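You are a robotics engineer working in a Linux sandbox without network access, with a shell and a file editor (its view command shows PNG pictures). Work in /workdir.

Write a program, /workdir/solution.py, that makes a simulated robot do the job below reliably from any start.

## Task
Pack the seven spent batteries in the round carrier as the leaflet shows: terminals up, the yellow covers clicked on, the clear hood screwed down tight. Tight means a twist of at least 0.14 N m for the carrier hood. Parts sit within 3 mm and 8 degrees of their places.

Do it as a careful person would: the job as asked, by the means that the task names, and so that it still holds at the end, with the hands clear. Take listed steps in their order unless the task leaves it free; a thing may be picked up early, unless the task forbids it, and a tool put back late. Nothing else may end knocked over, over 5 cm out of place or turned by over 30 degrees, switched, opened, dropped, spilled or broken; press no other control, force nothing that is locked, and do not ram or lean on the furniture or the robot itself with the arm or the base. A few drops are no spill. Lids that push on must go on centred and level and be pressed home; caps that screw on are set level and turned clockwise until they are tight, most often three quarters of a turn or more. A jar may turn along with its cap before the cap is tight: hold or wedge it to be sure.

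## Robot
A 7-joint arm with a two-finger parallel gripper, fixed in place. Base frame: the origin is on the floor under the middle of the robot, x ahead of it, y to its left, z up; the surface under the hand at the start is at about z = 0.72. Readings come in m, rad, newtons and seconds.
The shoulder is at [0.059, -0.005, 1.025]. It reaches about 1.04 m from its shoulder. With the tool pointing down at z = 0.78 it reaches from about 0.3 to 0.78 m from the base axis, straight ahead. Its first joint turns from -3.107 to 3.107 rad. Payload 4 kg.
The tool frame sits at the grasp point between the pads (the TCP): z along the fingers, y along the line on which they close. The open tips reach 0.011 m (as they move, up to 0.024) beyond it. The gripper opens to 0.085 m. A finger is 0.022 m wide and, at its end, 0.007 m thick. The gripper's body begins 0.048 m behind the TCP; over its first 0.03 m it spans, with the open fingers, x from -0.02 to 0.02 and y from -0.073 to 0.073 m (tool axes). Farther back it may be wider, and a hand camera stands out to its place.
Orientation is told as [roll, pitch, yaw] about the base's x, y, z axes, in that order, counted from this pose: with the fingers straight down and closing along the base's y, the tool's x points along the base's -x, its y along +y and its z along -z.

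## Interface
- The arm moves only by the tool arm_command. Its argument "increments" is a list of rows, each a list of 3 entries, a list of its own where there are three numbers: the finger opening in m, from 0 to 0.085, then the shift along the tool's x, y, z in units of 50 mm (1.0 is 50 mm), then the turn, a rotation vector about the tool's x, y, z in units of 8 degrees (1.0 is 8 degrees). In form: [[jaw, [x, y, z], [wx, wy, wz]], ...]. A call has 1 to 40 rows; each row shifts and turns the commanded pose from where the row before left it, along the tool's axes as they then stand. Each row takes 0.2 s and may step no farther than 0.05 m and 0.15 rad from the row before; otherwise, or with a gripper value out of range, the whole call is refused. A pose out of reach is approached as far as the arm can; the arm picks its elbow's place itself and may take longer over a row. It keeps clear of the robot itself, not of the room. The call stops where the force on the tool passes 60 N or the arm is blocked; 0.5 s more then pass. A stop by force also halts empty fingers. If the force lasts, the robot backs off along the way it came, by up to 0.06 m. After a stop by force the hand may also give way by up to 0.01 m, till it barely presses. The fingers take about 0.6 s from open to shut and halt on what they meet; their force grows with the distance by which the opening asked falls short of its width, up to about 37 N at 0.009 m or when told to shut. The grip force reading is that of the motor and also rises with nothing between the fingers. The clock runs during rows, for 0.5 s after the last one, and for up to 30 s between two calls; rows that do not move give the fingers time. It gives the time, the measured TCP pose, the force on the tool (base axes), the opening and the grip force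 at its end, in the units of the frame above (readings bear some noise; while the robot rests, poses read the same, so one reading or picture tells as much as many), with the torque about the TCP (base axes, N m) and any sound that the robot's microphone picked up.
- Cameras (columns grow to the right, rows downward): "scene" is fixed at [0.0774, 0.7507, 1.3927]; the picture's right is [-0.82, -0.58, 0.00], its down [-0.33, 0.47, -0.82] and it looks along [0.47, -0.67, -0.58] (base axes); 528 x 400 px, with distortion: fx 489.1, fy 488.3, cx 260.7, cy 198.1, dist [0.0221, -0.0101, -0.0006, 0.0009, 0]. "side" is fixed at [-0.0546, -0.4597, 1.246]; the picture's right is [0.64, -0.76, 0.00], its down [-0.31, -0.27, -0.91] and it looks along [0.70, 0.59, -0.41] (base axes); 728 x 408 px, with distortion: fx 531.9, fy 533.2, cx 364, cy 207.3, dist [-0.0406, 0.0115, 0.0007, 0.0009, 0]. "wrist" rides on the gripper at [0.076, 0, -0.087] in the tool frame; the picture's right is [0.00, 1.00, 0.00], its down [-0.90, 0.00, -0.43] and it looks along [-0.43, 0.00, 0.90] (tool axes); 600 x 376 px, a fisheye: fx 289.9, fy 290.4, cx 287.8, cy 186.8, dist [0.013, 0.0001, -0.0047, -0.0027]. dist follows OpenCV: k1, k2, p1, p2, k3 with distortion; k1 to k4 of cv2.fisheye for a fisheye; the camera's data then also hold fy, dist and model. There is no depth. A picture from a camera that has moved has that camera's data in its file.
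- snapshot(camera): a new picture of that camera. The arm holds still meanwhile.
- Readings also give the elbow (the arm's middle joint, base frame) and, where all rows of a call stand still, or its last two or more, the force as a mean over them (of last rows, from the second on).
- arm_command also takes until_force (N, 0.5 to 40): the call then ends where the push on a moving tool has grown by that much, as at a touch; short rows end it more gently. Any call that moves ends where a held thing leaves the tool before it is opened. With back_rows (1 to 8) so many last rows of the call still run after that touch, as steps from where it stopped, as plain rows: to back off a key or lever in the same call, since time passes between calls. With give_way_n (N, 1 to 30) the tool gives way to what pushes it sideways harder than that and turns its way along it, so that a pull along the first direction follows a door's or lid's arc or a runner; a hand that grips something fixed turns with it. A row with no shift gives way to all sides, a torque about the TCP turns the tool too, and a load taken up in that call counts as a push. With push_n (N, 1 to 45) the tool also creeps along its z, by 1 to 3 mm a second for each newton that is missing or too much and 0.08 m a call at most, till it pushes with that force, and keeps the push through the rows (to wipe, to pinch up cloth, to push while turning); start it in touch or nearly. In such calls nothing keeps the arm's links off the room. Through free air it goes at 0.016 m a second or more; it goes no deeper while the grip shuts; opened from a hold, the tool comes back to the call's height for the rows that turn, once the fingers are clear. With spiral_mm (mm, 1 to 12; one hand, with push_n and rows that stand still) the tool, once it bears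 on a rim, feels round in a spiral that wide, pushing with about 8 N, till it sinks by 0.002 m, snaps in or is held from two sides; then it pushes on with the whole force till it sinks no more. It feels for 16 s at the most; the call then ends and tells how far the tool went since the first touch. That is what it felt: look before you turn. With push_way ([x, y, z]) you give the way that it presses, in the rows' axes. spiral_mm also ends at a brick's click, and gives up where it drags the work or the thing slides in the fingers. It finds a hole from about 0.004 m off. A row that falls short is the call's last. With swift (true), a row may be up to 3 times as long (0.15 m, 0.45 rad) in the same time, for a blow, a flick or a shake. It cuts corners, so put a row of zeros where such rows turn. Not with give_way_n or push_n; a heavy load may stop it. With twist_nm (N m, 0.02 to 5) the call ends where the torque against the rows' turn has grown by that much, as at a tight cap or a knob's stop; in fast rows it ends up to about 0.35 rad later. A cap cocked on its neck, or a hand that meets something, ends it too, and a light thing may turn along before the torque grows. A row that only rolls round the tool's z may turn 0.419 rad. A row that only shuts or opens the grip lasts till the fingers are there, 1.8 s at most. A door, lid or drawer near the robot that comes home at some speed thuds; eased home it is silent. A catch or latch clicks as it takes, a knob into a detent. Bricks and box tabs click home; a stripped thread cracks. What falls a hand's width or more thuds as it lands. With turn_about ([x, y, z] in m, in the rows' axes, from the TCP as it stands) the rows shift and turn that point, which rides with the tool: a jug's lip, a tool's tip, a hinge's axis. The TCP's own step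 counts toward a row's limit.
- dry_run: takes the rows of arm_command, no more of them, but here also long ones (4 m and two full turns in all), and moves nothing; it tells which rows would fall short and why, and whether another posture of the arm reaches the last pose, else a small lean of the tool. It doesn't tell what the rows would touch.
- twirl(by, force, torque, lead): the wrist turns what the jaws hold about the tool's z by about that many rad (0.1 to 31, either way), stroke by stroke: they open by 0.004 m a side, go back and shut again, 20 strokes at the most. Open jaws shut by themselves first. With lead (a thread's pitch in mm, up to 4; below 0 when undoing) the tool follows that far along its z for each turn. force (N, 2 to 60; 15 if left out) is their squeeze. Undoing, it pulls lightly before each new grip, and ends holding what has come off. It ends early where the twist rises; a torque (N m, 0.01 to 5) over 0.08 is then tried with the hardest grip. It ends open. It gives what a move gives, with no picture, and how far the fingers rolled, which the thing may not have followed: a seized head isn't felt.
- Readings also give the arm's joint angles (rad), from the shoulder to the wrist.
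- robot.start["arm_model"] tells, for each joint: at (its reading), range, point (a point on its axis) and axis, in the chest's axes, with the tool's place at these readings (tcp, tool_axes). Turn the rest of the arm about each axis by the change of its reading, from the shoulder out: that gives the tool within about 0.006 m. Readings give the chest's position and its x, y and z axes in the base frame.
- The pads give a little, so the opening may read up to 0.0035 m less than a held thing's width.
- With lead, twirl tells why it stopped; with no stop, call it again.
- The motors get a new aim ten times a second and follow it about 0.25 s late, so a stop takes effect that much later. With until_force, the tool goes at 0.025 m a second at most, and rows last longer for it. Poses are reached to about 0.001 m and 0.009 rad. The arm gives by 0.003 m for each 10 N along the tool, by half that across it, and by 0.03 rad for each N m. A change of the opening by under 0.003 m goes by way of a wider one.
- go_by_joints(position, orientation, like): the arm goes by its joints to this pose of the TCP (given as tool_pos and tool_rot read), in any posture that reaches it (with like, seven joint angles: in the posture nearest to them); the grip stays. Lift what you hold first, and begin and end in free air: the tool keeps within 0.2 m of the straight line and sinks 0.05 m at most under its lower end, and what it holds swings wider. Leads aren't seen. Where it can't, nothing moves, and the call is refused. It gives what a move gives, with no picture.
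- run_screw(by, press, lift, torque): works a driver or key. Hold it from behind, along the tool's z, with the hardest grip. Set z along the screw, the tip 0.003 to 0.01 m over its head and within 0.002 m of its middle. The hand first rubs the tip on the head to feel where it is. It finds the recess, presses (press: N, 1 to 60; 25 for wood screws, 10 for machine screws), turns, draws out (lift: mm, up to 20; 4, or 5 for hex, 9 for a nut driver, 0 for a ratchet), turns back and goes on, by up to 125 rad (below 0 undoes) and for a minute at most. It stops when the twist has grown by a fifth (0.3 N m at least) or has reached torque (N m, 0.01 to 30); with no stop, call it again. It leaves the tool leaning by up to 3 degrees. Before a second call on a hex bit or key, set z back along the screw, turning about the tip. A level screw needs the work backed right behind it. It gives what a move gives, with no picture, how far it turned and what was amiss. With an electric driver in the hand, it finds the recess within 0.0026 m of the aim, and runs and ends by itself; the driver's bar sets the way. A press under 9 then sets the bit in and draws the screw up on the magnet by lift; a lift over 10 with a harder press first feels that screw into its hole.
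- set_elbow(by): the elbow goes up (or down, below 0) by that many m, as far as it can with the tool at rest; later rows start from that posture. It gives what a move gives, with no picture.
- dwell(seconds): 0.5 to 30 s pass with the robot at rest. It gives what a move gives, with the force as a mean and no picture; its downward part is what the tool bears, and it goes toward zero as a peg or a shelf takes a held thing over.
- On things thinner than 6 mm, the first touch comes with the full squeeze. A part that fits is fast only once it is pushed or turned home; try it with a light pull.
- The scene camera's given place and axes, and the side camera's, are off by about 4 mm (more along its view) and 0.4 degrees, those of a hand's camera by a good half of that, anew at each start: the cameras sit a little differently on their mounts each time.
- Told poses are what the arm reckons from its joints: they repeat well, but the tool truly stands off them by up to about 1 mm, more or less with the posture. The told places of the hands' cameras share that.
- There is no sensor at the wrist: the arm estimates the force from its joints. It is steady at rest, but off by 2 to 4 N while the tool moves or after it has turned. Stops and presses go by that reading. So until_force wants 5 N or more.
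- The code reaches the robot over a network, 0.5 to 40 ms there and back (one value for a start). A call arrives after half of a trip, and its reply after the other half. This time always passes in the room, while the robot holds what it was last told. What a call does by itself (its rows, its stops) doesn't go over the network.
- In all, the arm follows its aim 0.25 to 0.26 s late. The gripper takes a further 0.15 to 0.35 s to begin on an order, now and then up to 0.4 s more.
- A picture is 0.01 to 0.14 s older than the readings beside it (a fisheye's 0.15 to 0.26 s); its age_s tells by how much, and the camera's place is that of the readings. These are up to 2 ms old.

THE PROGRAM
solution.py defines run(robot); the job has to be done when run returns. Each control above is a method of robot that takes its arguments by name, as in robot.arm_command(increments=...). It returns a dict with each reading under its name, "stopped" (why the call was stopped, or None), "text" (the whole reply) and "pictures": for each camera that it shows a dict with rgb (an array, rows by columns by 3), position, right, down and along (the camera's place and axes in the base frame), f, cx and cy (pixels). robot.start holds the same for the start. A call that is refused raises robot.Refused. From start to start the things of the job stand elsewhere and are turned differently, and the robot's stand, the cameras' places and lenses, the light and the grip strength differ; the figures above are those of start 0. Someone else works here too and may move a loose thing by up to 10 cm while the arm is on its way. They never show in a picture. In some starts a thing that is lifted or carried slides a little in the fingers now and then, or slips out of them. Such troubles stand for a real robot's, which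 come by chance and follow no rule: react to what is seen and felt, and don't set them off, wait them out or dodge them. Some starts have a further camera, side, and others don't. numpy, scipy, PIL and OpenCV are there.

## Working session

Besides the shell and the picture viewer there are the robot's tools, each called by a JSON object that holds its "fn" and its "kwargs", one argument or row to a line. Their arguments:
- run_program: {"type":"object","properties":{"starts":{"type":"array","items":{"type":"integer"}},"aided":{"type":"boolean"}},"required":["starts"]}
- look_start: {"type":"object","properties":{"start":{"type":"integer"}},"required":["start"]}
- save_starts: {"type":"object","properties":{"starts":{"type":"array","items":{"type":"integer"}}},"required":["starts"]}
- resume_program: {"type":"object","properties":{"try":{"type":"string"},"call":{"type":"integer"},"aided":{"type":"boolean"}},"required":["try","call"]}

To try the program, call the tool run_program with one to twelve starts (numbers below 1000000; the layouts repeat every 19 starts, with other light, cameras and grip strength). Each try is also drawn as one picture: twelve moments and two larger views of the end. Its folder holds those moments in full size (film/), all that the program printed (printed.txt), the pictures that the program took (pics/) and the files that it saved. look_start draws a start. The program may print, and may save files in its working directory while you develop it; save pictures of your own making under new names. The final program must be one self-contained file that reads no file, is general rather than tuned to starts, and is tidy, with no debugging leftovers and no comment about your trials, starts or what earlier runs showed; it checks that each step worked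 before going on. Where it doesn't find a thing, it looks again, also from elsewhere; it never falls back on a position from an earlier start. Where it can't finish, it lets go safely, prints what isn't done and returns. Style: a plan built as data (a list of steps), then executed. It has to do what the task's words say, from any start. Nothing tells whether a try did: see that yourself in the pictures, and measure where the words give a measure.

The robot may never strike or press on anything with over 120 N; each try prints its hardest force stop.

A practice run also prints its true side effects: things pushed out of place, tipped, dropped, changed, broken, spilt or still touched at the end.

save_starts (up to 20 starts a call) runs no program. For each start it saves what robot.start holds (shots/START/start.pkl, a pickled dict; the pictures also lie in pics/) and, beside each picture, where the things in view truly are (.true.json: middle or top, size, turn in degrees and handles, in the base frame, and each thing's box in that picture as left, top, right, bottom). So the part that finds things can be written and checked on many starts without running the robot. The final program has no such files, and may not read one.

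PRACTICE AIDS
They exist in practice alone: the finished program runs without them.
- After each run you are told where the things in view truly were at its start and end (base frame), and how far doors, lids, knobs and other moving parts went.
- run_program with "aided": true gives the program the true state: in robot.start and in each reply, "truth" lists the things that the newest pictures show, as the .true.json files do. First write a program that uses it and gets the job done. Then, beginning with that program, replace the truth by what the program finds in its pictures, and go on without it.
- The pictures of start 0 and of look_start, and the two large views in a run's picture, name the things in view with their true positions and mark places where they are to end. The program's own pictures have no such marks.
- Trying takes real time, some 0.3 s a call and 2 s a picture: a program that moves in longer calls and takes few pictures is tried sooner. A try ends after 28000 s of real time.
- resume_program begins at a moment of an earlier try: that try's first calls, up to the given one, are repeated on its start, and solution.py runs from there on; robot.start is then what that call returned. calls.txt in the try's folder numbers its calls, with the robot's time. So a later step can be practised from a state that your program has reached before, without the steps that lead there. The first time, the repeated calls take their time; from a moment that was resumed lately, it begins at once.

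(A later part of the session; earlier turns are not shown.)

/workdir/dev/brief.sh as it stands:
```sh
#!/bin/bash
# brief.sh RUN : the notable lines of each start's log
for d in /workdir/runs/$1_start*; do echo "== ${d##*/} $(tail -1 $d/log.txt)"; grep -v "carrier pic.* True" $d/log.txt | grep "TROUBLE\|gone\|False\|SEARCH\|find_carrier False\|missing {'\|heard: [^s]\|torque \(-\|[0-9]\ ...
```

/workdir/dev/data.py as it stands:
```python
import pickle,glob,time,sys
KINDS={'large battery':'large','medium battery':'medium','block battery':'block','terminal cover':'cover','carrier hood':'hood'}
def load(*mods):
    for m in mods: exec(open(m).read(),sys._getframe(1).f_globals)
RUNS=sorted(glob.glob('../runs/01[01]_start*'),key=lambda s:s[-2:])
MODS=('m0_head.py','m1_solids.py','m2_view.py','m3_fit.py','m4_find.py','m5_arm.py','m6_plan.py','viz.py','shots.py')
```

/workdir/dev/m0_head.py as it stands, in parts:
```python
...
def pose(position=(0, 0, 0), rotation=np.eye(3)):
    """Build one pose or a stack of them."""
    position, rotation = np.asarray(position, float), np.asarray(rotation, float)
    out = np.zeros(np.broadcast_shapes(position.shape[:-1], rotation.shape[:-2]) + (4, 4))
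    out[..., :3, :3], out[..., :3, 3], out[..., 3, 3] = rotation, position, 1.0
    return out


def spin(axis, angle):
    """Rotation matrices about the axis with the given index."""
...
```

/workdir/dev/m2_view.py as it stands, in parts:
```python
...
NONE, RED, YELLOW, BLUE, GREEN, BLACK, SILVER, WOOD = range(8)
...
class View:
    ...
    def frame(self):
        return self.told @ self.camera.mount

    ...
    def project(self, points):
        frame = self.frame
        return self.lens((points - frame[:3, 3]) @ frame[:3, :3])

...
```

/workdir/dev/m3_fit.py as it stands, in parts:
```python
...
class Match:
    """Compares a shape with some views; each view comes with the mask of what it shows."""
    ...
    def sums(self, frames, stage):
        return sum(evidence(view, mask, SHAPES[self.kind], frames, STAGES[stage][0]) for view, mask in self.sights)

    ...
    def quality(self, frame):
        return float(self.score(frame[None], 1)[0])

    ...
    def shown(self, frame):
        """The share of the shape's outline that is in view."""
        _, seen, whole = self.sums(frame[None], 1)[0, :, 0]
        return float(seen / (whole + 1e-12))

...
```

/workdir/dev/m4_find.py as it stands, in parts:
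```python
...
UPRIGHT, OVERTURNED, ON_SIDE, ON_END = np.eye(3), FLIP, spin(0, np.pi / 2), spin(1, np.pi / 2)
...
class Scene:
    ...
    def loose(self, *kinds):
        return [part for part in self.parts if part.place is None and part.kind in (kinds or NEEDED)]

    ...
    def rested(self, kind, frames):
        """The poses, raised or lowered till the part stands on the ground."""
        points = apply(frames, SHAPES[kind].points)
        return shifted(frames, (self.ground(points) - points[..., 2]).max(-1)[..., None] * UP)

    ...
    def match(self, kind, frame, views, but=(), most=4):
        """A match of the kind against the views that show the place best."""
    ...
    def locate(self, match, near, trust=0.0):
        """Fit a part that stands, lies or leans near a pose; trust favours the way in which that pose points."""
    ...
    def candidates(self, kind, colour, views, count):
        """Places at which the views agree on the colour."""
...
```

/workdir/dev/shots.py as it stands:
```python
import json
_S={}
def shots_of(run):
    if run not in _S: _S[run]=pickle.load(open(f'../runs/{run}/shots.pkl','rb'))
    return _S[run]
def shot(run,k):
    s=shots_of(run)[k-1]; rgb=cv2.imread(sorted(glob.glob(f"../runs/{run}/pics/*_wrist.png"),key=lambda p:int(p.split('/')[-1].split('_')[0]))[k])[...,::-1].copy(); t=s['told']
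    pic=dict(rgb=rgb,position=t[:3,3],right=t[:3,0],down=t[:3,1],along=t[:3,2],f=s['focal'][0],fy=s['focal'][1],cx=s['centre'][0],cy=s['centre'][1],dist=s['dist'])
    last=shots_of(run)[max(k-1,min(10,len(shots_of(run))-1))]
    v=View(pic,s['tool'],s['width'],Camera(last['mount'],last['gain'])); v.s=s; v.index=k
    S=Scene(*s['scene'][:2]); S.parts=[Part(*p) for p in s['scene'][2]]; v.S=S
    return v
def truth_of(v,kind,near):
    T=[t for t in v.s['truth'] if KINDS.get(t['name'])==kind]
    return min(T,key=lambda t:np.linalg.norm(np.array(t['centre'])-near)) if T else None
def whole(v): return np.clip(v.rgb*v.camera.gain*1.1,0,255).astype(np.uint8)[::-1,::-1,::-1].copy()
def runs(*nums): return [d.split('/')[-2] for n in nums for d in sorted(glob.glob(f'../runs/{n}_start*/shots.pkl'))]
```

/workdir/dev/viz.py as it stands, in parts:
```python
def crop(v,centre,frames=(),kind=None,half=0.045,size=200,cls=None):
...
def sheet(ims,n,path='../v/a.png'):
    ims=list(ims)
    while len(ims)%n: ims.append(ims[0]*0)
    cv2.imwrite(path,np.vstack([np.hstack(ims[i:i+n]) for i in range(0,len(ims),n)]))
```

{"fn": "run_program", "kwargs": {
  "starts": [62,66,67,68,69,73,74,75],
  "aided": true
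}}

```text
start 62: the program ran to its end; ended at 502 s after 273 calls; force stops 0; side effects: none; picture: runs/015_start62/film.png
truly, at the start (base frame, m): large battery middle [0.597, -0.08, 0.76], turned 77.0 degrees; block battery middle [0.455, -0.085, 0.744], turned 85.0 degrees; medium battery middle [0.513, -0.016, 0.754], turned 147.0 degrees; block battery middle [0.505, -0.237, 0.744], turned -95.0 degrees; large battery middle [0.574, 0.009, 0.76], turned -87.0 degrees; block battery middle [0.635, -0.016, 0.753], turned -157.0 degrees; medium battery middle [0.625, -0.267, 0.745], turned -167.0 degrees; terminal cover middle [0.561, -0.228, 0.728], turned 118.0 degrees; terminal cover middle [0.616, -0.208, 0.728], turned 122.0 degrees; terminal cover middle [0.684, -0.153, 0.737], turned 28.0 degrees; carrier hood middle [0.56, 0.407, 0.779], turned 140.0 degrees
truly, at the end (base frame, m): large battery middle [0.536, 0.105, 0.77], turned 119.0 degrees; block battery middle [0.536, 0.155, 0.763], turned 154.0 degrees; medium battery middle [0.575, 0.186, 0.764], turned 163.0 degrees; block battery middle [0.623, 0.174, 0.763], turned -129.0 degrees; large battery middle [0.645, 0.13, 0.77], turned -42.0 degrees; block battery middle [0.575, 0.075, 0.763], turned -103.0 degrees; medium battery middle [0.623, 0.086, 0.764], turned -157.0 degrees; terminal cover middle [0.575, 0.075, 0.784], turned 77.0 degrees; terminal cover middle [0.536, 0.155, 0.784], turned 154.0 degrees; terminal cover middle [0.623, 0.174, 0.784], turned 51.0 degrees; carrier hood middle [0.587, 0.13, 0.789], turned -172.0 degrees; battery carrier middle [0.587, 0.13, 0.779], turned -90.0 degrees; battery board middle [0.585, 0.13, 0.724], turned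 -90.0 degrees; leaflet middle [0.807, 0.112, 0.853], turned -92.0 degrees; green-marked carton top front flap middle [0.933, 0.26, 0.956], turned to -1.0 degrees (shut 90.0, open 0.0); green-marked carton middle [0.933, 0.26, 0.821], turned -94.0 degrees
truly, parts that move: red carton top front flap turns from 90 (shut) to 0 (open) degrees: -52.8 at the start, -52.8 to -52.8 on the way, -52.8 at the end; green-marked carton top front flap turns from 90 (shut) to 0 (open) degrees: -1 at the start, -1 to -1 on the way, -1 at the end; plain carton top front flap turns from 90 (shut) to 0 (open) degrees: 2 at the start, 2 to 2 on the way, 2 at the end; small carton top front flap turns from 90 (shut) to 0 (open) degrees: 48.2 at the start, 48.2 to 48.2 on the way, 48.2 at the end; small carton tape length turns from 0 (shut) to 165 (open) degrees: -90 at the start, -90 to -90 on the way, -90 at the end; plain carton tape length turns from 0 (shut) to 165 (open) degrees: -90 at the start, -90 to -90 on the way, -90 at the end; green-marked carton tape length turns from 0 (shut) to 165 (open) degrees: -90 at the start, -90 to -90 on the way, -90 at the end; small carton top left flap turns from 90 (shut) to 0 (open) degrees: -12 at the start, -12 to -12 on the way, -12 at the end
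Could not put a medium battery into socket 3 this time: the medium is no longer where it was seen.
The carrier is packed and its hood is tight.

start 66: the program ran to its end; ended at 542 s after 289 calls; force stops 0; side effects: none; picture: runs/015_start66/film.png
truly, at the start (base frame, m): large battery middle [0.46, -0.023, 0.751], turned 148.0 degrees; block battery middle [0.614, -0.149, 0.744], turned 136.0 degrees; medium battery middle [0.777, -0.121, 0.745], turned 153.0 degrees; block battery middle [0.698, -0.19, 0.744], turned 173.0 degrees; large battery middle [0.584, -0.061, 0.76], turned 64.0 degrees; block battery middle [0.654, -0.104, 0.753], turned 127.0 degrees; medium battery middle [0.645, -0.042, 0.754], turned 136.0 degrees; terminal cover middle [0.617, 0.052, 0.737], turned -159.0 degrees; terminal cover middle [0.461, 0.04, 0.728], turned -60.0 degrees; terminal cover middle [0.516, -0.228, 0.728], turned -16.0 degrees; carrier hood middle [0.527, 0.427, 0.779], turned 42.0 degrees; battery carrier middle [0.585, 0.18, 0.779], turned -90.0 degrees; battery board middle [0.585, 0.18, 0.724], turned -90.0 degrees; leaflet middle [0.808, 0.163, 0.853], turned -88.0 degrees
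truly, at the end (base frame, m): large battery middle [0.536, 0.157, 0.77], turned -127.0 degrees; block battery middle [0.535, 0.206, 0.763], turned 154.0 degrees; medium battery middle [0.622, 0.137, 0.764], turned 154.0 degrees; block battery middle [0.622, 0.225, 0.763], turned -129.0 degrees; large battery middle [0.644, 0.181, 0.77], turned 154.0 degrees; block battery middle [0.574, 0.125, 0.763], turned -103.0 degrees; medium battery middle [0.574, 0.236, 0.764], turned 120.0 degrees; terminal cover middle [0.622, 0.225, 0.784], turned -129.0 degrees; terminal cover middle [0.574, 0.125, 0.784], turned -102.0 degrees; terminal cover middle [0.535, 0.206, 0.784], turned -26.0 degrees; carrier hood middle [0.586, 0.181, 0.789], turned 98.0 degrees; battery carrier middle [0.586, 0.181, 0.779], turned -90.0 degrees; battery board middle [0.585, 0.18, 0.724], turned -90.0 degrees; leaflet middle [0.808, 0.163, 0.853], turned -88.0 degrees; green-marked carton top front flap middle [0.933, 0.31, 0.956], turned to -1.0 degrees (shut 90.0, open 0.0); green-marked carton middle [0.933, 0.31, 0.821], turned -94.0 degrees
truly, parts that move: red carton top front flap turns from 90 (shut) to 0 (open) degrees: -52.8 at the start, -52.8 to -52.8 on the way, -52.8 at the end; green-marked carton top front flap turns from 90 (shut) to 0 (open) degrees: -1 at the start, -1 to -1 on the way, -1 at the end; plain carton top front flap turns from 90 (shut) to 0 (open) degrees: 2 at the start, 2 to 2 on the way, 2 at the end; small carton top front flap turns from 90 (shut) to 0 (open) degrees: 48.2 at the start, 48.2 to 48.2 on the way, 48.2 at the end; small carton tape length turns from 0 (shut) to 165 (open) degrees: -90 at the start, -90 to -90 on the way, -90 at the end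; plain carton tape length turns from 0 (shut) to 165 (open) degrees: -90 at the start, -90 to -90 on the way, -90 at the end; green-marked carton tape length turns from 0 (shut) to 165 (open) degrees: -90 at the start, -90 to -90 on the way, -90 at the end; small carton far side panel turns from 0 (shut) to 88 (open) degrees: 0 at the start, 0 to 0 on the way, 0 at the end
Could not put a medium battery into socket 3 this time: the fingers did not close on the medium.
The carrier is packed and its hood is tight.

start 67: the program ran to its end; ended at 881 s after 427 calls; force stops 0; side effects: none; picture: runs/015_start67/film.png
truly, at the start (base frame, m): large battery middle [0.677, -0.077, 0.76], turned -150.0 degrees; block battery middle [0.747, -0.275, 0.744], turned 121.0 degrees; medium battery middle [0.771, -0.085, 0.754], turned 78.0 degrees; block battery middle [0.591, -0.282, 0.744], turned 71.0 degrees; large battery middle [0.848, -0.147, 0.736], turned 94.0 degrees; block battery middle [0.623, -0.104, 0.753], turned -11.0 degrees; medium battery middle [0.645, -0.234, 0.745], turned 76.0 degrees; terminal cover middle [0.563, 0.014, 0.732], turned -122.0 degrees; terminal cover middle [0.564, -0.078, 0.728], turned -107.0 degrees; terminal cover middle [0.672, -0.167, 0.737], turned 140.0 degrees; carrier hood middle [0.649, 0.372, 0.779], turned -65.0 degrees; battery carrier middle [0.685, 0.13, 0.779], turned -90.0 degrees; battery board middle [0.685, 0.13, 0.724], turned -90.0 degrees
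truly, at the end (base frame, m): large battery middle [0.744, 0.129, 0.77], turned -65.0 degrees; block battery middle [0.635, 0.155, 0.763], turned 154.0 degrees; medium battery middle [0.722, 0.085, 0.764], turned 118.0 degrees; block battery middle [0.674, 0.074, 0.763], turned 77.0 degrees; large battery middle [0.635, 0.105, 0.77], turned 75.0 degrees; block battery middle [0.723, 0.174, 0.763], turned 51.0 degrees; medium battery middle [0.674, 0.185, 0.764], turned 117.0 degrees; terminal cover middle [0.674, 0.074, 0.784], turned -103.0 degrees; terminal cover middle [0.635, 0.155, 0.784], turned -25.0 degrees; terminal cover middle [0.723, 0.174, 0.784], turned -128.0 degrees; carrier hood middle [0.686, 0.129, 0.789], turned -143.0 degrees; battery carrier middle [0.686, 0.129, 0.779], turned -90.0 degrees; battery board middle [0.685, 0.13, 0.724], turned -90.0 degrees; leaflet middle [0.9, 0.13, 0.853], turned -90.0 degrees; foil-lined carton top front flap middle [1.034, 0.095, 0.905], turned to -35.1 degrees (shut 90.0, open 0.0); green-marked carton top front flap middle [1.033, 0.26, 0.956], turned to -1.0 degrees (shut 90.0, open 0.0)
truly, parts that move: red carton top front flap turns from 90 (shut) to 0 (open) degrees: -52.8 at the start, -52.8 to -52.8 on the way, -52.8 at the end; green-marked carton top front flap turns from 90 (shut) to 0 (open) degrees: -1 at the start, -1 to -1 on the way, -1 at the end; foil-lined carton top front flap turns from 90 (shut) to 0 (open) degrees: -35.1 at the start, -35.1 to -35.1 on the way, -35.1 at the end; plain carton top front flap turns from 90 (shut) to 0 (open) degrees: 2 at the start, 2 to 2 on the way, 2 at the end; small carton top front flap turns from 90 (shut) to 0 (open) degrees: 48.2 at the start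, 48.2 to 48.2 on the way, 48.2 at the end; small carton tape length turns from 0 (shut) to 165 (open) degrees: -90 at the start, -90 to -90 on the way, -90 at the end; plain carton tape length turns from 0 (shut) to 165 (open) degrees: -90 at the start, -90 to -90 on the way, -90 at the end; small carton far side panel turns from 0 (shut) to 88 (open) degrees: 0 at the start, 0 to 0 on the way, 0 at the end
Could not put a medium battery into socket 3 this time: the medium slipped out of the fingers.
Could not put a block battery into socket 2 this time: the block slipped out of the fingers.
Could not put a block battery into socket 4 this time: the block slipped out of the fingers.
The carrier is packed and its hood is tight.

start 68: the program ran to its end; ended at 557 s after 307 calls; force stops 0; side effects: none; picture: runs/015_start68/film.png
truly, at the start (base frame, m): large battery middle [0.588, -0.164, 0.76], turned -142.0 degrees; block battery middle [0.552, -0.031, 0.753], turned 93.0 degrees; medium battery middle [0.529, -0.25, 0.745], turned -69.0 degrees; block battery middle [0.405, -0.114, 0.744], turned -5.0 degrees; large battery middle [0.76, -0.129, 0.751], turned -15.0 degrees; block battery middle [0.485, -0.092, 0.753], turned 98.0 degrees; medium battery middle [0.411, -0.174, 0.745], turned 35.0 degrees; terminal cover middle [0.458, 0.0, 0.737], turned -19.0 degrees; terminal cover middle [0.658, -0.23, 0.728], turned -154.0 degrees; terminal cover middle [0.487, -0.194, 0.731], turned 172.0 degrees; carrier hood middle [0.512, 0.432, 0.779], turned -140.0 degrees
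truly, at the end (base frame, m): large battery middle [0.594, 0.131, 0.77], turned -68.0 degrees; block battery middle [0.573, 0.176, 0.763], turned 51.0 degrees; medium battery middle [0.572, 0.086, 0.764], turned -30.0 degrees; block battery middle [0.485, 0.156, 0.763], turned -26.0 degrees; large battery middle [0.486, 0.107, 0.77], turned 127.0 degrees; block battery middle [0.524, 0.076, 0.763], turned -103.0 degrees; medium battery middle [0.524, 0.187, 0.764], turned 137.0 degrees; terminal cover middle [0.485, 0.156, 0.784], turned -26.0 degrees; terminal cover middle [0.573, 0.176, 0.784], turned -129.0 degrees; terminal cover middle [0.524, 0.076, 0.784], turned -103.0 degrees; carrier hood middle [0.537, 0.131, 0.789], turned -128.0 degrees; battery carrier middle [0.537, 0.131, 0.779], turned -90.0 degrees; battery board middle [0.535, 0.13, 0.724], turned -90.0 degrees; leaflet middle [0.75, 0.13, 0.853], turned -90.0 degrees; green-marked carton top front flap middle [0.883, 0.261, 0.956], turned to -1.0 degrees (shut 90.0, open 0.0); green-marked carton middle [0.883, 0.261, 0.821], turned -93.0 degrees
truly, parts that move: red carton top front flap turns from 90 (shut) to 0 (open) degrees: -52.8 at the start, -52.8 to -52.8 on the way, -52.8 at the end; green-marked carton top front flap turns from 90 (shut) to 0 (open) degrees: -1 at the start, -1 to -1 on the way, -1 at the end; plain carton top front flap turns from 90 (shut) to 0 (open) degrees: 2 at the start, 2 to 2 on the way, 2 at the end; small carton top front flap turns from 90 (shut) to 0 (open) degrees: 48.2 at the start, 48.2 to 48.2 on the way, 48.2 at the end; small carton tape length turns from 0 (shut) to 165 (open) degrees: -90 at the start, -90 to -90 on the way, -90 at the end;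 plain carton tape length turns from 0 (shut) to 165 (open) degrees: -90 at the start, -90 to -90 on the way, -90 at the end; plain carton top right flap turns from 90 (shut) to 0 (open) degrees: 1.2 at the start, 1.2 to 1.2 on the way, 1.2 at the end; small carton top left flap turns from 90 (shut) to 0 (open) degrees: -12 at the start, -12 to -12 on the way, -12 at the end
Could not put a large battery into socket 5 this time: the large is no longer where it was seen.
The carrier is packed and its hood is tight.

start 69: the program ran to its end; ended at 561 s after 299 calls; force stops 0; side effects: none; picture: runs/015_start69/film.png
truly, at the start (base frame, m): large battery middle [0.718, -0.226, 0.736], turned -179.0 degrees; block battery middle [0.694, -0.127, 0.753], turned 89.0 degrees; medium battery middle [0.758, -0.061, 0.754], turned 5.0 degrees; block battery middle [0.807, -0.181, 0.744], turned 109.0 degrees; large battery middle [0.634, -0.269, 0.751], turned -167.0 degrees; block battery middle [0.602, -0.004, 0.753], turned 151.0 degrees; medium battery middle [0.553, 0.025, 0.745], turned 82.0 degrees; terminal cover middle [0.608, -0.102, 0.737], turned 41.0 degrees; terminal cover middle [0.563, -0.193, 0.728], turned -15.0 degrees; terminal cover middle [0.684, 0.0, 0.737], turned 135.0 degrees; carrier hood middle [0.623, 0.402, 0.777], turned -125.0 degrees
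truly, at the end (base frame, m): large battery middle [0.635, 0.106, 0.77], turned 8.0 degrees; block battery middle [0.723, 0.175, 0.763], turned 51.0 degrees; medium battery middle [0.723, 0.086, 0.764], turned 28.0 degrees; block battery middle [0.674, 0.075, 0.763], turned 77.0 degrees; large battery middle [0.744, 0.13, 0.77], turned -107.0 degrees; block battery middle [0.635, 0.156, 0.763], turned 154.0 degrees; medium battery middle [0.674, 0.186, 0.764], turned 155.0 degrees; terminal cover middle [0.723, 0.175, 0.784], turned 51.0 degrees; terminal cover middle [0.674, 0.075, 0.784], turned 77.0 degrees; terminal cover middle [0.635, 0.156, 0.784], turned 154.0 degrees; carrier hood middle [0.687, 0.13, 0.789], turned 127.0 degrees; battery carrier middle [0.687, 0.13, 0.779], turned -90.0 degrees; battery board middle [0.685, 0.13, 0.724], turned -90.0 degrees; leaflet middle [0.9, 0.13, 0.853], turned -90.0 degrees; green-marked carton top front flap middle [1.033, 0.261, 0.956], turned to -1.0 degrees (shut 90.0, open 0.0); green-marked carton middle [1.033, 0.261, 0.821], turned -93.0 degrees
truly, parts that move: red carton top front flap turns from 90 (shut) to 0 (open) degrees: -52.8 at the start, -52.8 to -52.8 on the way, -52.8 at the end; green-marked carton top front flap turns from 90 (shut) to 0 (open) degrees: -1 at the start, -1 to -1 on the way, -1 at the end; plain carton top front flap turns from 90 (shut) to 0 (open) degrees: 2 at the start, 2 to 2 on the way, 2 at the end; small carton top front flap turns from 90 (shut) to 0 (open) degrees: 48.2 at the start, 48.2 to 48.2 on the way, 48.2 at the end; small carton tape length turns from 0 (shut) to 165 (open) degrees: -90 at the start, -90 to -90 on the way, -90 at the end; small carton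 far side panel turns from 0 (shut) to 88 (open) degrees: 0 at the start, 0 to 0 on the way, 0 at the end; small carton top left flap turns from 90 (shut) to 0 (open) degrees: -12 at the start, -12 to -12 on the way, -12 at the end; plain carton tape length turns from 0 (shut) to 165 (open) degrees: -90 at the start, -90 to -90 on the way, -90 at the end
The carrier is packed and its hood is tight.

start 73: the program ran to its end; ended at 676 s after 363 calls; force stops 0; side effects: none; picture: runs/015_start73/film.png
truly, at the start (base frame, m): large battery middle [0.457, 0.202, 0.751], turned 170.0 degrees; block battery middle [0.533, -0.206, 0.729], turned -167.0 degrees; medium battery middle [0.768, -0.176, 0.745], turned 28.0 degrees; block battery middle [0.46, -0.004, 0.744], turned 88.0 degrees; large battery middle [0.611, -0.256, 0.751], turned -119.0 degrees; block battery middle [0.649, 0.011, 0.753], turned 44.0 degrees; medium battery middle [0.587, -0.005, 0.754], turned -90.0 degrees; terminal cover middle [0.767, -0.122, 0.728], turned 62.0 degrees; terminal cover middle [0.582, -0.139, 0.737], turned -179.0 degrees; terminal cover middle [0.538, -0.249, 0.728], turned 174.0 degrees; carrier hood middle [0.562, 0.388, 0.779], turned -91.0 degrees; battery carrier middle [0.585, 0.13, 0.779], turned -90.0 degrees; battery board middle [0.585, 0.13, 0.724], turned -90.0 degrees; leaflet middle [0.8, 0.13, 0.853], turned -90.0 degrees; plain carton top front flap middle [0.95, -0.064, 0.944], turned to 2.0 degrees (shut 90.0, open 0.0); foil-lined carton top front flap middle [0.934, 0.095, 0.905], turned to -35.1 degrees (shut 90.0, open 0.0)
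truly, at the end (base frame, m): large battery middle [0.536, 0.107, 0.77], turned -164.0 degrees; block battery middle [0.575, 0.076, 0.763], turned -103.0 degrees; medium battery middle [0.623, 0.086, 0.764], turned 20.0 degrees; block battery middle [0.536, 0.157, 0.763], turned 154.0 degrees; large battery middle [0.645, 0.131, 0.77], turned 0.0 degrees; block battery middle [0.623, 0.176, 0.763], turned 52.0 degrees; medium battery middle [0.575, 0.186, 0.764], turned -83.0 degrees; terminal cover middle [0.575, 0.076, 0.784], turned 78.0 degrees; terminal cover middle [0.536, 0.157, 0.784], turned -26.0 degrees; terminal cover middle [0.623, 0.176, 0.784], turned -128.0 degrees; carrier hood middle [0.587, 0.131, 0.789], turned -37.0 degrees; battery carrier middle [0.587, 0.131, 0.779], turned -90.0 degrees; battery board middle [0.585, 0.13, 0.724], turned -90.0 degrees; leaflet middle [0.8, 0.13, 0.853], turned -90.0 degrees; foil-lined carton top front flap middle [0.934, 0.095, 0.905], turned to -35.1 degrees (shut 90.0, open 0.0); green-marked carton top front flap middle [0.933, 0.26, 0.956], turned to -1.0 degrees (shut 90.0, open 0.0)
truly, parts that move: plain carton top front flap turns from 90 (shut) to 0 (open) degrees: 2 at the start, 2 to 2 on the way, 2 at the end; foil-lined carton top front flap turns from 90 (shut) to 0 (open) degrees: -35.1 at the start, -35.1 to -35.1 on the way, -35.1 at the end; red carton top front flap turns from 90 (shut) to 0 (open) degrees: -52.8 at the start, -52.8 to -52.8 on the way, -52.8 at the end; green-marked carton top front flap turns from 90 (shut) to 0 (open) degrees: -1 at the start, -1 to -1 on the way, -1 at the end; small carton top front flap turns from 90 (shut) to 0 (open) degrees: 48.2 at the start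, 48.2 to 48.2 on the way, 48.2 at the end; small carton tape length turns from 0 (shut) to 165 (open) degrees: -90 at the start, -90 to -90 on the way, -90 at the end; small carton top left flap turns from 90 (shut) to 0 (open) degrees: -12 at the start, -12 to -12 on the way, -12 at the end; small carton far side panel turns from 0 (shut) to 88 (open) degrees: 0 at the start, 0 to 0 on the way, 0 at the end
Could not put a medium battery into socket 3 this time: the fingers did not close on the medium.
Could not put a medium battery into socket 7 this time: the medium does not sit well in the fingers.
Could not put a block battery into socket 2 this time: something has been moved.
The carrier is packed and its hood is tight.

start 74: the program ran to its end; ended at 1184 s after 506 calls; force stops 0; side effects: none; picture: runs/015_start74/film.png
truly, at the start (base frame, m): large battery middle [0.799, -0.149, 0.751], turned 33.0 degrees; block battery middle [0.589, -0.026, 0.753], turned -122.0 degrees; medium battery middle [0.568, -0.129, 0.754], turned 15.0 degrees; block battery middle [0.645, 0.009, 0.753], turned 3.0 degrees; large battery middle [0.571, -0.198, 0.751], turned -64.0 degrees; block battery middle [0.705, -0.199, 0.744], turned -4.0 degrees; medium battery middle [0.696, -0.086, 0.754], turned 107.0 degrees; terminal cover middle [0.522, -0.181, 0.732], turned 99.0 degrees; terminal cover middle [0.51, -0.097, 0.728], turned -132.0 degrees; terminal cover middle [0.526, 0.003, 0.736], turned -136.0 degrees; carrier hood middle [0.613, 0.43, 0.779], turned -119.0 degrees
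truly, at the end (base frame, m): large battery middle [0.584, 0.105, 0.77], turned 109.0 degrees; block battery middle [0.671, 0.175, 0.763], turned -129.0 degrees; medium battery middle [0.671, 0.086, 0.764], turned 54.0 degrees; block battery middle [0.623, 0.075, 0.763], turned 77.0 degrees; large battery middle [0.693, 0.13, 0.77], turned -18.0 degrees; block battery middle [0.583, 0.155, 0.763], turned -26.0 degrees; medium battery middle [0.623, 0.185, 0.764], turned 164.0 degrees; terminal cover middle [0.583, 0.155, 0.784], turned -26.0 degrees; terminal cover middle [0.63, 0.073, 0.785], turned -103.0 degrees; terminal cover middle [0.671, 0.175, 0.784], turned -129.0 degrees; carrier hood middle [0.613, 0.43, 0.779], turned -119.0 degrees; battery carrier middle [0.635, 0.13, 0.779], turned -90.0 degrees; battery board middle [0.635, 0.13, 0.724], turned -90.0 degrees; leaflet middle [0.85, 0.13, 0.853], turned -90.0 degrees; green-marked carton top front flap middle [0.983, 0.26, 0.956], turned to -1.0 degrees (shut 90.0, open 0.0); green-marked carton middle [0.983, 0.26, 0.821], turned -94.0 degrees
truly, parts that move: red carton top front flap turns from 90 (shut) to 0 (open) degrees: -52.8 at the start, -52.8 to -52.8 on the way, -52.8 at the end; green-marked carton top front flap turns from 90 (shut) to 0 (open) degrees: -1 at the start, -1 to -1 on the way, -1 at the end; plain carton top front flap turns from 90 (shut) to 0 (open) degrees: 2 at the start, 2 to 2 on the way, 2 at the end; small carton top front flap turns from 90 (shut) to 0 (open) degrees: 48.2 at the start, 48.2 to 48.2 on the way, 48.2 at the end; small carton tape length turns from 0 (shut) to 165 (open) degrees: -90 at the start, -90 to -90 on the way, -90 at the end; green-marked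 carton tape length turns from 0 (shut) to 165 (open) degrees: -90 at the start, -90 to -90 on the way, -90 at the end; small carton top left flap turns from 90 (shut) to 0 (open) degrees: -12 at the start, -12 to -12 on the way, -12 at the end; plain carton tape length turns from 0 (shut) to 165 (open) degrees: -90 at the start, -90 to -90 on the way, -90 at the end
Could not click a cover onto the battery in socket 6 this time: the cover slipped out of the fingers.
Could not click a cover onto the battery in socket 6 this time: no loose cover is to be seen.
Could not click a cover onto the battery in socket 6 this time: no loose cover is to be seen.
Could not click a cover onto the battery in socket 6 this time: no loose cover is to be seen.
Could not click a cover onto the battery in socket 6 this time: no loose cover is to be seen.
Could not click a cover onto the battery in socket 6 this time: no loose cover is to be seen.
Could not click a cover onto the battery in socket 6 this time: no loose cover is to be seen.
Could not click a cover onto the battery in socket 6 this time: no loose cover is to be seen.
Not done: click a cover onto the battery in socket 6; set the hood on; screw the hood tight; take the hand away.

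start 75: the program ran to its end; ended at 547 s after 301 calls; force stops 0; side effects: none; picture: runs/015_start75/film.png
truly, at the start (base frame, m): large battery middle [0.667, -0.217, 0.76], turned -51.0 degrees; block battery middle [0.565, -0.315, 0.744], turned 18.0 degrees; medium battery middle [0.524, -0.262, 0.733], turned 179.0 degrees; block battery middle [0.495, -0.302, 0.744], turned 44.0 degrees; large battery middle [0.66, -0.151, 0.76], turned -171.0 degrees; block battery middle [0.559, -0.046, 0.753], turned -114.0 degrees; medium battery middle [0.589, -0.091, 0.754], turned 79.0 degrees; terminal cover middle [0.74, -0.207, 0.728], turned 161.0 degrees; terminal cover middle [0.468, -0.188, 0.733], turned -178.0 degrees; terminal cover middle [0.605, -0.182, 0.737], turned 46.0 degrees; carrier hood middle [0.577, 0.357, 0.779], turned 94.0 degrees; battery carrier middle [0.585, 0.08, 0.779], turned -90.0 degrees; battery board middle [0.585, 0.08, 0.724], turned -90.0 degrees
truly, at the end (base frame, m): large battery middle [0.536, 0.055, 0.77], turned -116.0 degrees; block battery middle [0.574, 0.025, 0.763], turned 77.0 degrees; medium battery middle [0.622, 0.035, 0.764], turned -91.0 degrees; block battery middle [0.623, 0.124, 0.763], turned 51.0 degrees; large battery middle [0.644, 0.079, 0.77], turned -124.0 degrees; block battery middle [0.535, 0.105, 0.763], turned -26.0 degrees; medium battery middle [0.574, 0.136, 0.764], turned 136.0 degrees; terminal cover middle [0.535, 0.105, 0.784], turned 154.0 degrees; terminal cover middle [0.574, 0.025, 0.784], turned -103.0 degrees; terminal cover middle [0.623, 0.124, 0.784], turned 51.0 degrees; carrier hood middle [0.586, 0.08, 0.789], turned 142.0 degrees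; battery carrier middle [0.586, 0.08, 0.779], turned -90.0 degrees; battery board middle [0.585, 0.08, 0.724], turned -90.0 degrees; leaflet middle [0.8, 0.08, 0.853], turned -90.0 degrees; foil-lined carton top front flap middle [0.934, 0.045, 0.905], turned to -35.1 degrees (shut 90.0, open 0.0); green-marked carton top front flap middle [0.933, 0.21, 0.956], turned to -1.0 degrees (shut 90.0, open 0.0)
truly, parts that move: red carton top front flap turns from 90 (shut) to 0 (open) degrees: -52.8 at the start, -52.8 to -52.8 on the way, -52.8 at the end; green-marked carton top front flap turns from 90 (shut) to 0 (open) degrees: -1 at the start, -1 to -1 on the way, -1 at the end; plain carton top front flap turns from 90 (shut) to 0 (open) degrees: 2 at the start, 2 to 2 on the way, 2 at the end; foil-lined carton top front flap turns from 90 (shut) to 0 (open) degrees: -35.1 at the start, -35.1 to -35.1 on the way, -35.1 at the end; small carton top front flap turns from 90 (shut) to 0 (open) degrees: 48.2 at the start, 48.2 to 48.2 on the way, 48.2 at the end; small carton tape length turns from 0 (shut) to 165 (open) degrees: -90 at the start, -90 to -90 on the way, -90 at the end; plain carton tape length turns from 0 (shut) to 165 (open) degrees: -90 at the start, -90 to -90 on the way, -90 at the end; green-marked carton tape length turns from 0 (shut) to 165 (open) degrees: -90 at the start, -90 to -90 on the way, -90 at the end
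The carrier is packed and its hood is tight.
```

```bash
cd /workdir/dev; ./brief.sh 015 120 | grep -v "no loose\|torque 0.[01]\|torque -\|missing {'cover\|SEARCH {'cover"| head -90; grep -n -B14 "cover slipped" ../runs/015_start74/log.txt | cut -c1-200
```

```text
== 015_start62 [502#273] cpu 51 MB 313
[114#55]  sharpen pic16 medium False [ 0.513 -0.017  0.754] moved (0.0 0.0 0.0) q=0.00 tilt 0 err(4.6 93.0 0.1) tilt 0/0
[114#55] TROUBLE the medium is no longer where it was seen
[117#56] SEARCH {'medium': 1} [[0.513, -0.017, 0.754]]
[236#128]   lowered short=17.0 lateral (0.5 0.1)
[293#163]   lowered short=8.9 lateral (0.7 0.6)
[499#270]   torque 0.47 turns 4.01
== 015_start66 [542#289] cpu 53 MB 327
[129#62] TROUBLE the fingers did not close on the medium
[132#63] SEARCH {'medium': 1} [[0.645, -0.041, 0.754]]
[539#286]   torque 0.65 turns 4.01
== 015_start67 [881#423] cpu 125 MB 507
[187#95] TROUBLE the medium slipped out of the fingers
[190#96] SEARCH {'medium': 1} [[0.644, -0.233, 0.775]]
[274#144] TROUBLE the block slipped out of the fingers
[276#145] SEARCH {'block': 1} [[0.591, -0.283, 0.774]]
[294#153] find 3 views; missing {'block': 1}
[324#164] find 8 views; missing {'block': 1}
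[380#178] find 14 views; missing {'block': 1}
[413#189] find 18 views; missing {'block': 1}
[482#213] TROUBLE the block slipped out of the fingers
[485#214] SEARCH {'block': 2} [[0.702, -0.161, 0.874]]
[609#285]   lowered short=20.3 lateral (0.9 -0.1)
[644#304]   lowered short=9.5 lateral (0.2 0.4)
[707#341]   lowered short=5.5 lateral (0.9 0.7)
[878#420]   torque 0.56 turns 4.06
== 015_start68 [557#307] cpu 57 MB 307
[93#39]  sharpen pic13 large False [ 0.76  -0.13   0.751] moved (0.0 0.0 0.0) q=0.33 tilt 0 err(0.1 -1.4 -0.2) tilt 0/0
[93#39] TROUBLE the large is no longer where it was seen
[97#40] SEARCH {'large': 1} [[0.76, -0.13, 0.751]]
[554#304]   torque 0.85 turns 4.0
== 015_start69 [561#299] cpu 51 MB 313
[549#288]   torque 0.21 turns 4.03
[558#296]   torque 0.34 turns 4.06
== 015_start73 [676#362] cpu 72 MB 378
[31#20] find 9 views; missing {'block': 1}
[31#20] SEARCH {'block': 1} []
[156#72] TROUBLE the fingers did not close on the medium
[158#73] SEARCH {'medium': 1} [[0.587, -0.005, 0.754]]
[241#121] TROUBLE the medium does not sit well in the fingers
[273#142]   lowered short=16.5 lateral (0.5 0.2)
[285#149]  gone pic36 [('cover', array([ 0.767, -0.121,  0.728]))]
[285#149] TROUBLE something has been moved
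[516#287]   lowered short=7.6 lateral (0.5 -0.6)
[673#359]   torque 0.71 turns 4.02
== 015_start74 [1184#506] cpu 192 MB 390
[293#162]   lowered short=17.5 lateral (0.9 -0.3)
[391#217]   lowered short=9.7 lateral (1.0 0.1)
[416#233] TROUBLE the cover slipped out of the fingers
== 015_start75 [547#301] cpu 52 MB 289
[544#298]   torque 0.7 turns 4.02
118-[386#213]   hold pic41 (2.3 -0.2 -1.2) pitch 4.4 q=0.88 err(1.5 -0.5 1.6) tilt 5/2 dyaw 1
119-[386#213]   carrier pic41 True moved (0.8 0.3 0.4) q=0.72 shown=0.24 err(1.2 -0.2 -0.2) tilt 0/0 dyaw 0
120-[391#217]      arm_  z=0.8176 F=[0.1, 0.9, 0.1] Tz=-0.02 w=0.0224 ff=42.0 stopped in row 5: the force on the tool changed 
121-[391#217]   lowered short=9.7 lateral (1.0 0.1)
122-[394#218]      arm_ {'push_n': 18, 'spiral_mm': 4} z=0.8095 F=[2.0, -0.4, 1.3] Tz=-0.05 w=0.0224 ff=41.5 the tool went since the first touch: [0.0005, -0.0001, -0.0006] heard: snap stopped in row 
123-[395#219]      arm_ {'push_n': 18} z=0.8093 F=[-3.6, -2.7, 19.3] Tz=-0.17 w=0.0224 ff=41.9 
124-[398#222]   carrier pic42 True moved (-0.8 0.2 -0.2) q=0.68 shown=0.22 err(0.4 0.1 -0.4) tilt 0/0 dyaw -1
125-[398#222]   seated pic42 True q=0.88 err(1.4 0.5 -0.6) tilt 0/0 dyaw -0
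126-[398#222] PACK cover 5
127-[404#225]  sharpen pic43 cover True [ 0.51  -0.097  0.728] moved (-1.0 0.3 0.0) q=0.87 tilt 0 err(0.4 0.4 0.4) tilt 0/0 dyaw 0
128-[411#229]  picked d0 cost 2.0 w=0.0224 tooltilt 0
129-[413#231]   hold pic44 (-0.1 -0.3 -0.1) pitch -2.2 q=0.90 err(0.1 0.4 0.5) tilt 2/0 dyaw -1
130-[413#231]   carrier pic44 True moved (0.1 0.8 0.2) q=0.63 shown=0.25 err(0.5 0.8 -0.2) tilt 0/0 dyaw 0
131-[416#233]      arm_  z=0.8278 F=[-0.3, 0.5, 0.8] Tz=0.05 w=0.0 ff=29.9 stopped in row 5: the held thing left the tool; 
132:[416#233] TROUBLE the cover slipped out of the fingers
```

```bash
cd /workdir/dev; export OMP_NUM_THREADS=1; cat viz.py; sed -n 132,150p ../runs/015_start74/log.txt | cut -c1-170; cat > t28.py <<'E'
from data import *
load(*MODS)
run='015_start74'
print([ (t['centre'],t['yaw'],t['tilt']) for t in shots_of(run)[45]['truth'] if t['name']=='terminal cover'])
ims=[]
for k in (45,46,47,59,60,61):
    v=shot(run,k); c=v.project(np.array([[0.63,0.073,0.785]]))[0]
    im=np.clip(v.rgb*v.camera.gain*1.1,0,255).astype(np.uint8)[...,::-1]
    im=cv2.getRectSubPix(im,(130,130),(float(c[0]),float(c[1]))); ims.append(cv2.resize(im,None,fx=3,fy=3,interpolation=cv2.INTER_CUBIC)[::-1,::-1])
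cv2.imwrite('../v/a.png',np.vstack([np.hstack(ims[:3]),np.hstack(ims[3:])]))
E
python t28.py
```

```text
def crop(v,centre,frames=(),kind=None,half=0.045,size=200,cls=None):
    u=v.project(np.array(centre)); h=int(half*290/np.linalg.norm(v.told[:3,3]-centre)*1.1)+2
    def cut(im): return cv2.resize(cv2.getRectSubPix(im,(2*h+1,2*h+1),(float(u[0]),float(u[1]))),(size,size),interpolation=cv2.INTER_CUBIC)
    im=cut(np.clip(v.rgb*v.camera.gain*1.15,0,255).astype(np.uint8))[...,::-1].copy(); k=size/(2*h+1)
    for f,c in zip(frames,[(0,0,255),(255,255,0),(255,0,255)]):
        s=SHAPES[kind]; eye=(inverse(f)@v.frame)[:3,3]; fa=((eye-s.points[:,None])*s.normals).sum(-1)>0
        for p in v.project(apply(f,s.points[np.where(fa.all(1),s.creases,fa.any(1))>0])):
            q=((p-u)*k+size/2-0.5).round().astype(int); cv2.circle(im,(int(q[0]),int(q[1])),1,c,-1) if size>260 else cv2.line(im,(int(q[0]),int(q[1])),(int(q[0])+1,int(q[1])),c)
    if cls is not None: im=np.vstack([cv2.cvtColor(cut(v.maps(0)[1].reshape(8,*v.rgb.shape[:2])[cls]),cv2.COLOR_GRAY2BGR),im])
    return im[::-1,::-1].copy()
def sheet(ims,n,path='../v/a.png'):
    ims=list(ims)
    while len(ims)%n: ims.append(ims[0]*0)
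    cv2.imwrite(path,np.vstack([np.hstack(ims[i:i+n]) for i in range(0,len(ims),n)]))
[416#233] TROUBLE the cover slipped out of the fingers
[418#234] PACK cover 5
[418#234] SEARCH {'cover': 1} [[0.623, 0.075, 0.8]]
[435#242]   carrier pic45 True moved (1.1 0.5 -1.5) q=0.63 shown=0.29 err(1.6 1.3 -1.7) tilt 0/0 dyaw 0
[435#242]   carrier pic46 True moved (-1.5 -0.8 -0.1) q=0.68 shown=0.29 err(0.1 0.6 -1.8) tilt 0/0 dyaw -0
[435#242]   carrier pic47 True moved (0.7 -0.9 0.7) q=0.64 shown=0.26 err(0.8 -0.3 -1.1) tilt 0/0 dyaw 1
[435#242] find 3 views; missing {'cover': 1}
[464#253]   carrier pic49 True moved (0.2 0.7 0.0) q=0.64 shown=0.27 err(1.0 0.4 -1.1) tilt 0/0 dyaw -0
[464#253] find 8 views; missing {'cover': 1}
[513#267] find 14 views; missing {'cover': 1}
[537#279]   carrier pic59 True moved (-0.1 0.0 0.3) q=0.66 shown=0.28 err(1.0 0.5 -0.8) tilt 0/0 dyaw -0
[537#279]   carrier pic60 True moved (-0.7 -0.7 -0.1) q=0.71 shown=0.30 err(0.3 -0.2 -0.9) tilt 0/0 dyaw -1
[537#279]   carrier pic61 True moved (0.7 -0.4 0.6) q=0.71 shown=0.29 err(0.9 -0.6 -0.4) tilt 0/0 dyaw 0
[537#279]   carrier pic62 True moved (0.1 0.2 -0.0) q=0.71 shown=0.27 err(1.0 -0.4 -0.4) tilt 0/0 dyaw 1
[537#279] find 18 views; missing {'cover': 1}
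[537#279] TROUBLE no loose cover is to be seen
[549#280] PACK cover 5
[549#280] SEARCH {'cover': 1} []
[573#291]   carrier pic64 True moved (0.2 0.6 -0.2) q=0.66 shown=0.25 err(1.2 0.2 -0.6) tilt 0/0 dyaw 1
[([0.583, 0.155, 0.784], -26.0, 0), ([0.63, 0.073, 0.785], -103.0, 39), ([0.671, 0.175, 0.784], -129.0, 0)]
```

View /workdir/v/a.png

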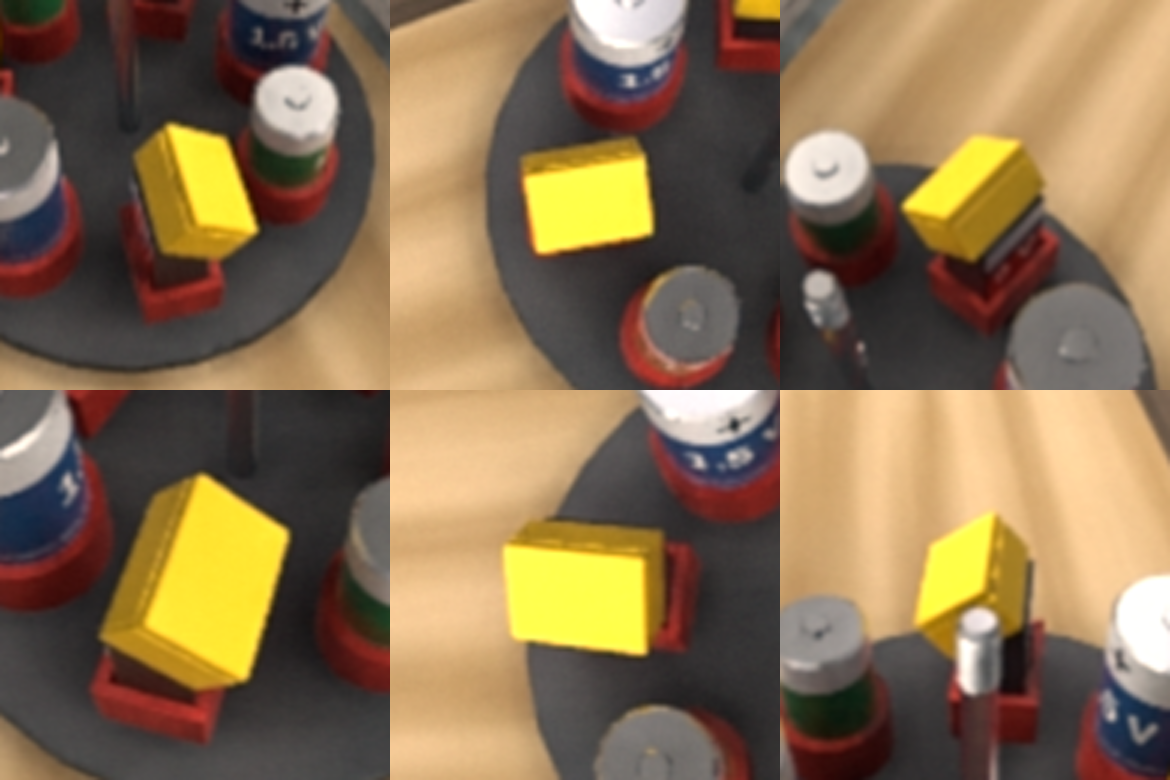

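```bash
cd /workdir/dev; export OMP_NUM_THREADS=1; L(){ grep -v "carrier pic.* True" ../runs/015_start$1/log.txt | grep -B$3 -A$4 "$2" | cut -c1-175; echo; }; L 66 "did not close" 3 4; L 73 "did not close" 3 4;  L 73 "does not sit well" 6 8; L 67 "SEARCH {'block': 2" 3 6; grep "torque\|twist" ../runs/015_start69/log.txt | tail -8 | cut -c1-200; cat > t28.py <<'E'
from data import *
load(*MODS)
run='015_start67'
S=shots_of(run)
k0=[k for k,s in enumerate(S,1) if s['n']>145][0]
print(k0,[ (t['centre'],t['yaw'],t['tilt']) for t in S[k0-1]['truth'] if t['name']=='block battery'],[ (t['centre'],t['yaw'],t['tilt']) for t in S[k0+6]['truth'] if t['name']=='block battery'])
E
python t28.py
```

```text
[119#55]   seated pic15 True q=0.71 err(-0.7 1.2 -0.1) tilt 0/0
[119#55] PACK medium 2
[121#57]  sharpen pic16 medium True [ 0.645 -0.041  0.754] moved (-0.0 0.2 0.0) q=0.70 tilt 0 err(0.1 1.1 0.0) tilt 0/0
[129#62] TROUBLE the fingers did not close on the medium
[132#63] PACK medium 2
[132#63] SEARCH {'medium': 1} [[0.645, -0.041, 0.754]]
[155#73] find 3 views; missing {}
[155#73]     medium [0.587 0.026 0.754] q=0.59 tilt 0 err(-0.0 0.8 0.0) tilt 0/0

[146#65]   seated pic20 True q=0.68 err(0.2 -0.7 -0.6) tilt 0/0
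[146#65] PACK medium 2
[148#67]  sharpen pic21 medium True [ 0.587 -0.005  0.754] moved (-0.4 0.1 0.0) q=0.75 tilt 0 err(0.4 0.4 -0.2) tilt 0/0
[156#72] TROUBLE the fingers did not close on the medium
[158#73] PACK medium 2
[158#73] SEARCH {'medium': 1} [[0.587, -0.005, 0.754]]
[181#83] find 3 views; missing {}
[181#83]     medium [ 0.54  -0.065  0.754] q=0.62 tilt 0 err(0.9 0.5 -0.2) tilt 0/0

[221#107]   hold pic29 (0.3 -0.2 0.0) pitch -0.8 q=0.61 err(0.8 -0.2 -0.2) tilt 1/0
[226#111]      arm_  z=0.7796 F=[-0.6, 0.3, 0.3] Tz=-0.08 w=0.0257 ff=28.6 stopped in row 6: the force on the tool changed 
[226#111]   lowered short=-0.2 lateral (0.2 0.1)
[232#115]  sharpen pic30 medium True [ 0.581 -0.055  0.757] moved (-4.2 -5.4 3.0) q=0.72 tilt 26 err(-3.5 -5.0 2.8) tilt 26/0
[240#119]  picked d0 cost 0.2 w=0.0257 tooltilt 26
[241#121]   hold pic31 (3.0 0.2 1.6) pitch 20.0 q=0.79 err(1.0 -1.3 -3.0) tilt 20/20
[241#121] TROUBLE the medium does not sit well in the fingers
[241#121]  put_down
[244#123]   hold pic32 (-0.4 0.1 -0.0) pitch -0.6 q=0.86 err(0.3 -2.8 -1.6) tilt 1/1
[249#127]      arm_  z=0.7827 F=[0.3, 0.5, -0.8] Tz=-0.12 w=0.0257 ff=28.8 stopped in row 6: the force on the tool changed 
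[249#127]   lowered short=-1.5 lateral (0.3 -0.2)
[254#130] PACK medium 6
[257#132]  sharpen pic33 medium True [ 0.543 -0.03   0.757] moved (-2.4 -0.3 2.7) q=0.71 tilt 19 err(-1.6 -3.2 2.5) tilt 19/0
[264#136]  picked d0 cost 0.2 w=0.0251 tooltilt 19
[266#138]   hold pic34 (1.5 0.5 2.5) pitch 14.2 q=0.79 err(1.2 -1.6 -3.1) tilt 14/15

[482#213]      arm_  z=0.8976 F=[3.3, 0.2, 0.1] Tz=-0.04 w=0.0 ff=15.9 stopped in row 8: the held thing left the tool; 
[482#213] TROUBLE the block slipped out of the fingers
[485#214] PACK block 3
[485#214] SEARCH {'block': 2} [[0.702, -0.161, 0.874]]
[506#223] find 3 views; missing {}
[506#223]     block [ 0.747 -0.275  0.744] q=0.64 tilt 0 err(-0.4 0.3 -0.0) tilt 0/0 dyaw 1
[506#223]     block [ 0.581 -0.319  0.733] q=0.50 tilt 90 err(-1.4 0.4 0.0) tilt 90/90 dyaw 85
[514#225]  sharpen pic56 block True [ 0.747 -0.275  0.744] moved (0.5 0.1 0.0) q=0.76 tilt 0 err(0.2 0.3 -0.0) tilt 0/0 dyaw 1
[522#229]  picked d1 cost 3.6 w=0.0264 tooltilt 15
[522#229]  put_down

[513#271]   torque 0.02 turns 3.04
[528#277]      arm_ {'push_n': 6, 'twist_nm': 0.5} z=0.8501 F=[-2.2, -0.1, 6.9] Tz=0.07 w=0.0333 ff=15.5 
[530#278]      arm_ {'push_n': 10, 'twist_nm': 0.3} z=0.8499 F=[-2.5, -0.9, 9.8] Tz=0.01 w=0.0333 ff=15.2 
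[533#280]   torque 0.0 turns 3.8
[546#286]      arm_ {'push_n': 10, 'twist_nm': 0.3} z=0.8485 F=[0.0, 1.0, -1.3] Tz=0.04 w=0.0333 ff=19.0 stopped in row 19: the torque grew by the amount
[549#288]   torque 0.21 turns 4.03
[555#294]      arm_ {'push_n': 10, 'twist_nm': 0.3} z=0.8493 F=[-0.2, 0.3, 0.0] Tz=0.05 w=0.0337 ff=17.5 stopped in row 3: the torque grew by the amount 
[558#296]   torque 0.34 turns 4.06
31 [([0.747, -0.275, 0.744], 121.0, 0), ([0.582, -0.319, 0.733], -107.0, 90), ([0.623, -0.104, 0.753], -11.0, 0)] [([0.747, -0.275, 0.744], 121.0, 0), ([0.582, -0.319, 0.733], -107.0, 90), ([0.623, -0.104, 0.753], -11.0, 0)]
```

```bash
cd /workdir/dev; export OMP_NUM_THREADS=1; cat > t28.py <<'E'
from data import *
load(*MODS)
run='015_start67'
c=np.array([0.582,-0.319,0.733]); f=pose(c,spin(2,np.radians(-107+90))@ON_END)
vs=[shot(run,k) for k in (31,32,33)]; S=vs[0].S
for v in vs: v.camera=vs[0].camera
print([n[:3,3].round(3) for n in S.candidates('block',BLACK,vs,7)])
m=S.match('block',f,vs); p=S.locate(m,S.rested('block',pose(c+[.003,.003,0]))); print(p.frame.round(3),p.quality,[Match('block',[s]).quality(p.frame) for s in m.sights],[Match('block',[s]).shown(p.frame) for s in m.sights])
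s=m.sums(p.frame[None],1)[:,:,0]; print(s[:,0]/s[:,1])
ims=[crop(v,c,[p.frame],'block',size=300,cls=BLACK) for v in vs]
v=shot('015_start68',13); p=min(v.S.loose('large'),key=lambda p:np.linalg.norm(p.frame[:3,3]-[.76,-.13,.751])); ims.append(crop(v,p.frame[:3,3],[p.frame],'large',size=300,cls=BLUE))
m=v.S.match('large',p.frame,[v],[p]); s=m.sums(p.frame[None],1)[:,:,0]; print(s[:,0]/s[:,1],s[:,1]/s[:,2],p.quality)
sheet(ims,4)
E
python t28.py
```

```text
[array([ 0.584, -0.306,  0.73 ]), array([ 0.576, -0.33 ,  0.73 ]), array([ 0.571, -0.014,  0.73 ]), array([ 0.571, -0.114,  0.73 ]), array([ 0.739, -0.19 ,  0.73 ]), array([ 0.724, -0.282,  0.73 ]), array([ 0.56, -0.31,  0.73])]
[[ 0.     0.958 -0.287  0.581]
 [ 0.    -0.287 -0.958 -0.318]
 [-1.     0.    -0.     0.733]
 [ 0.     0.     0.     1.   ]] 0.4545177800634712 [0.46115831089317094, 0.5203425400033123, 0.4770113327810147] [0.9999999999999954, 0.9999999999999939, 0.9999999999999942]
[0.44086795 0.26842509 0.83155998]
[ 0.22627663 -0.00603094  0.9798999 ] [1. 1. 1.] 0.6654133933884245
```

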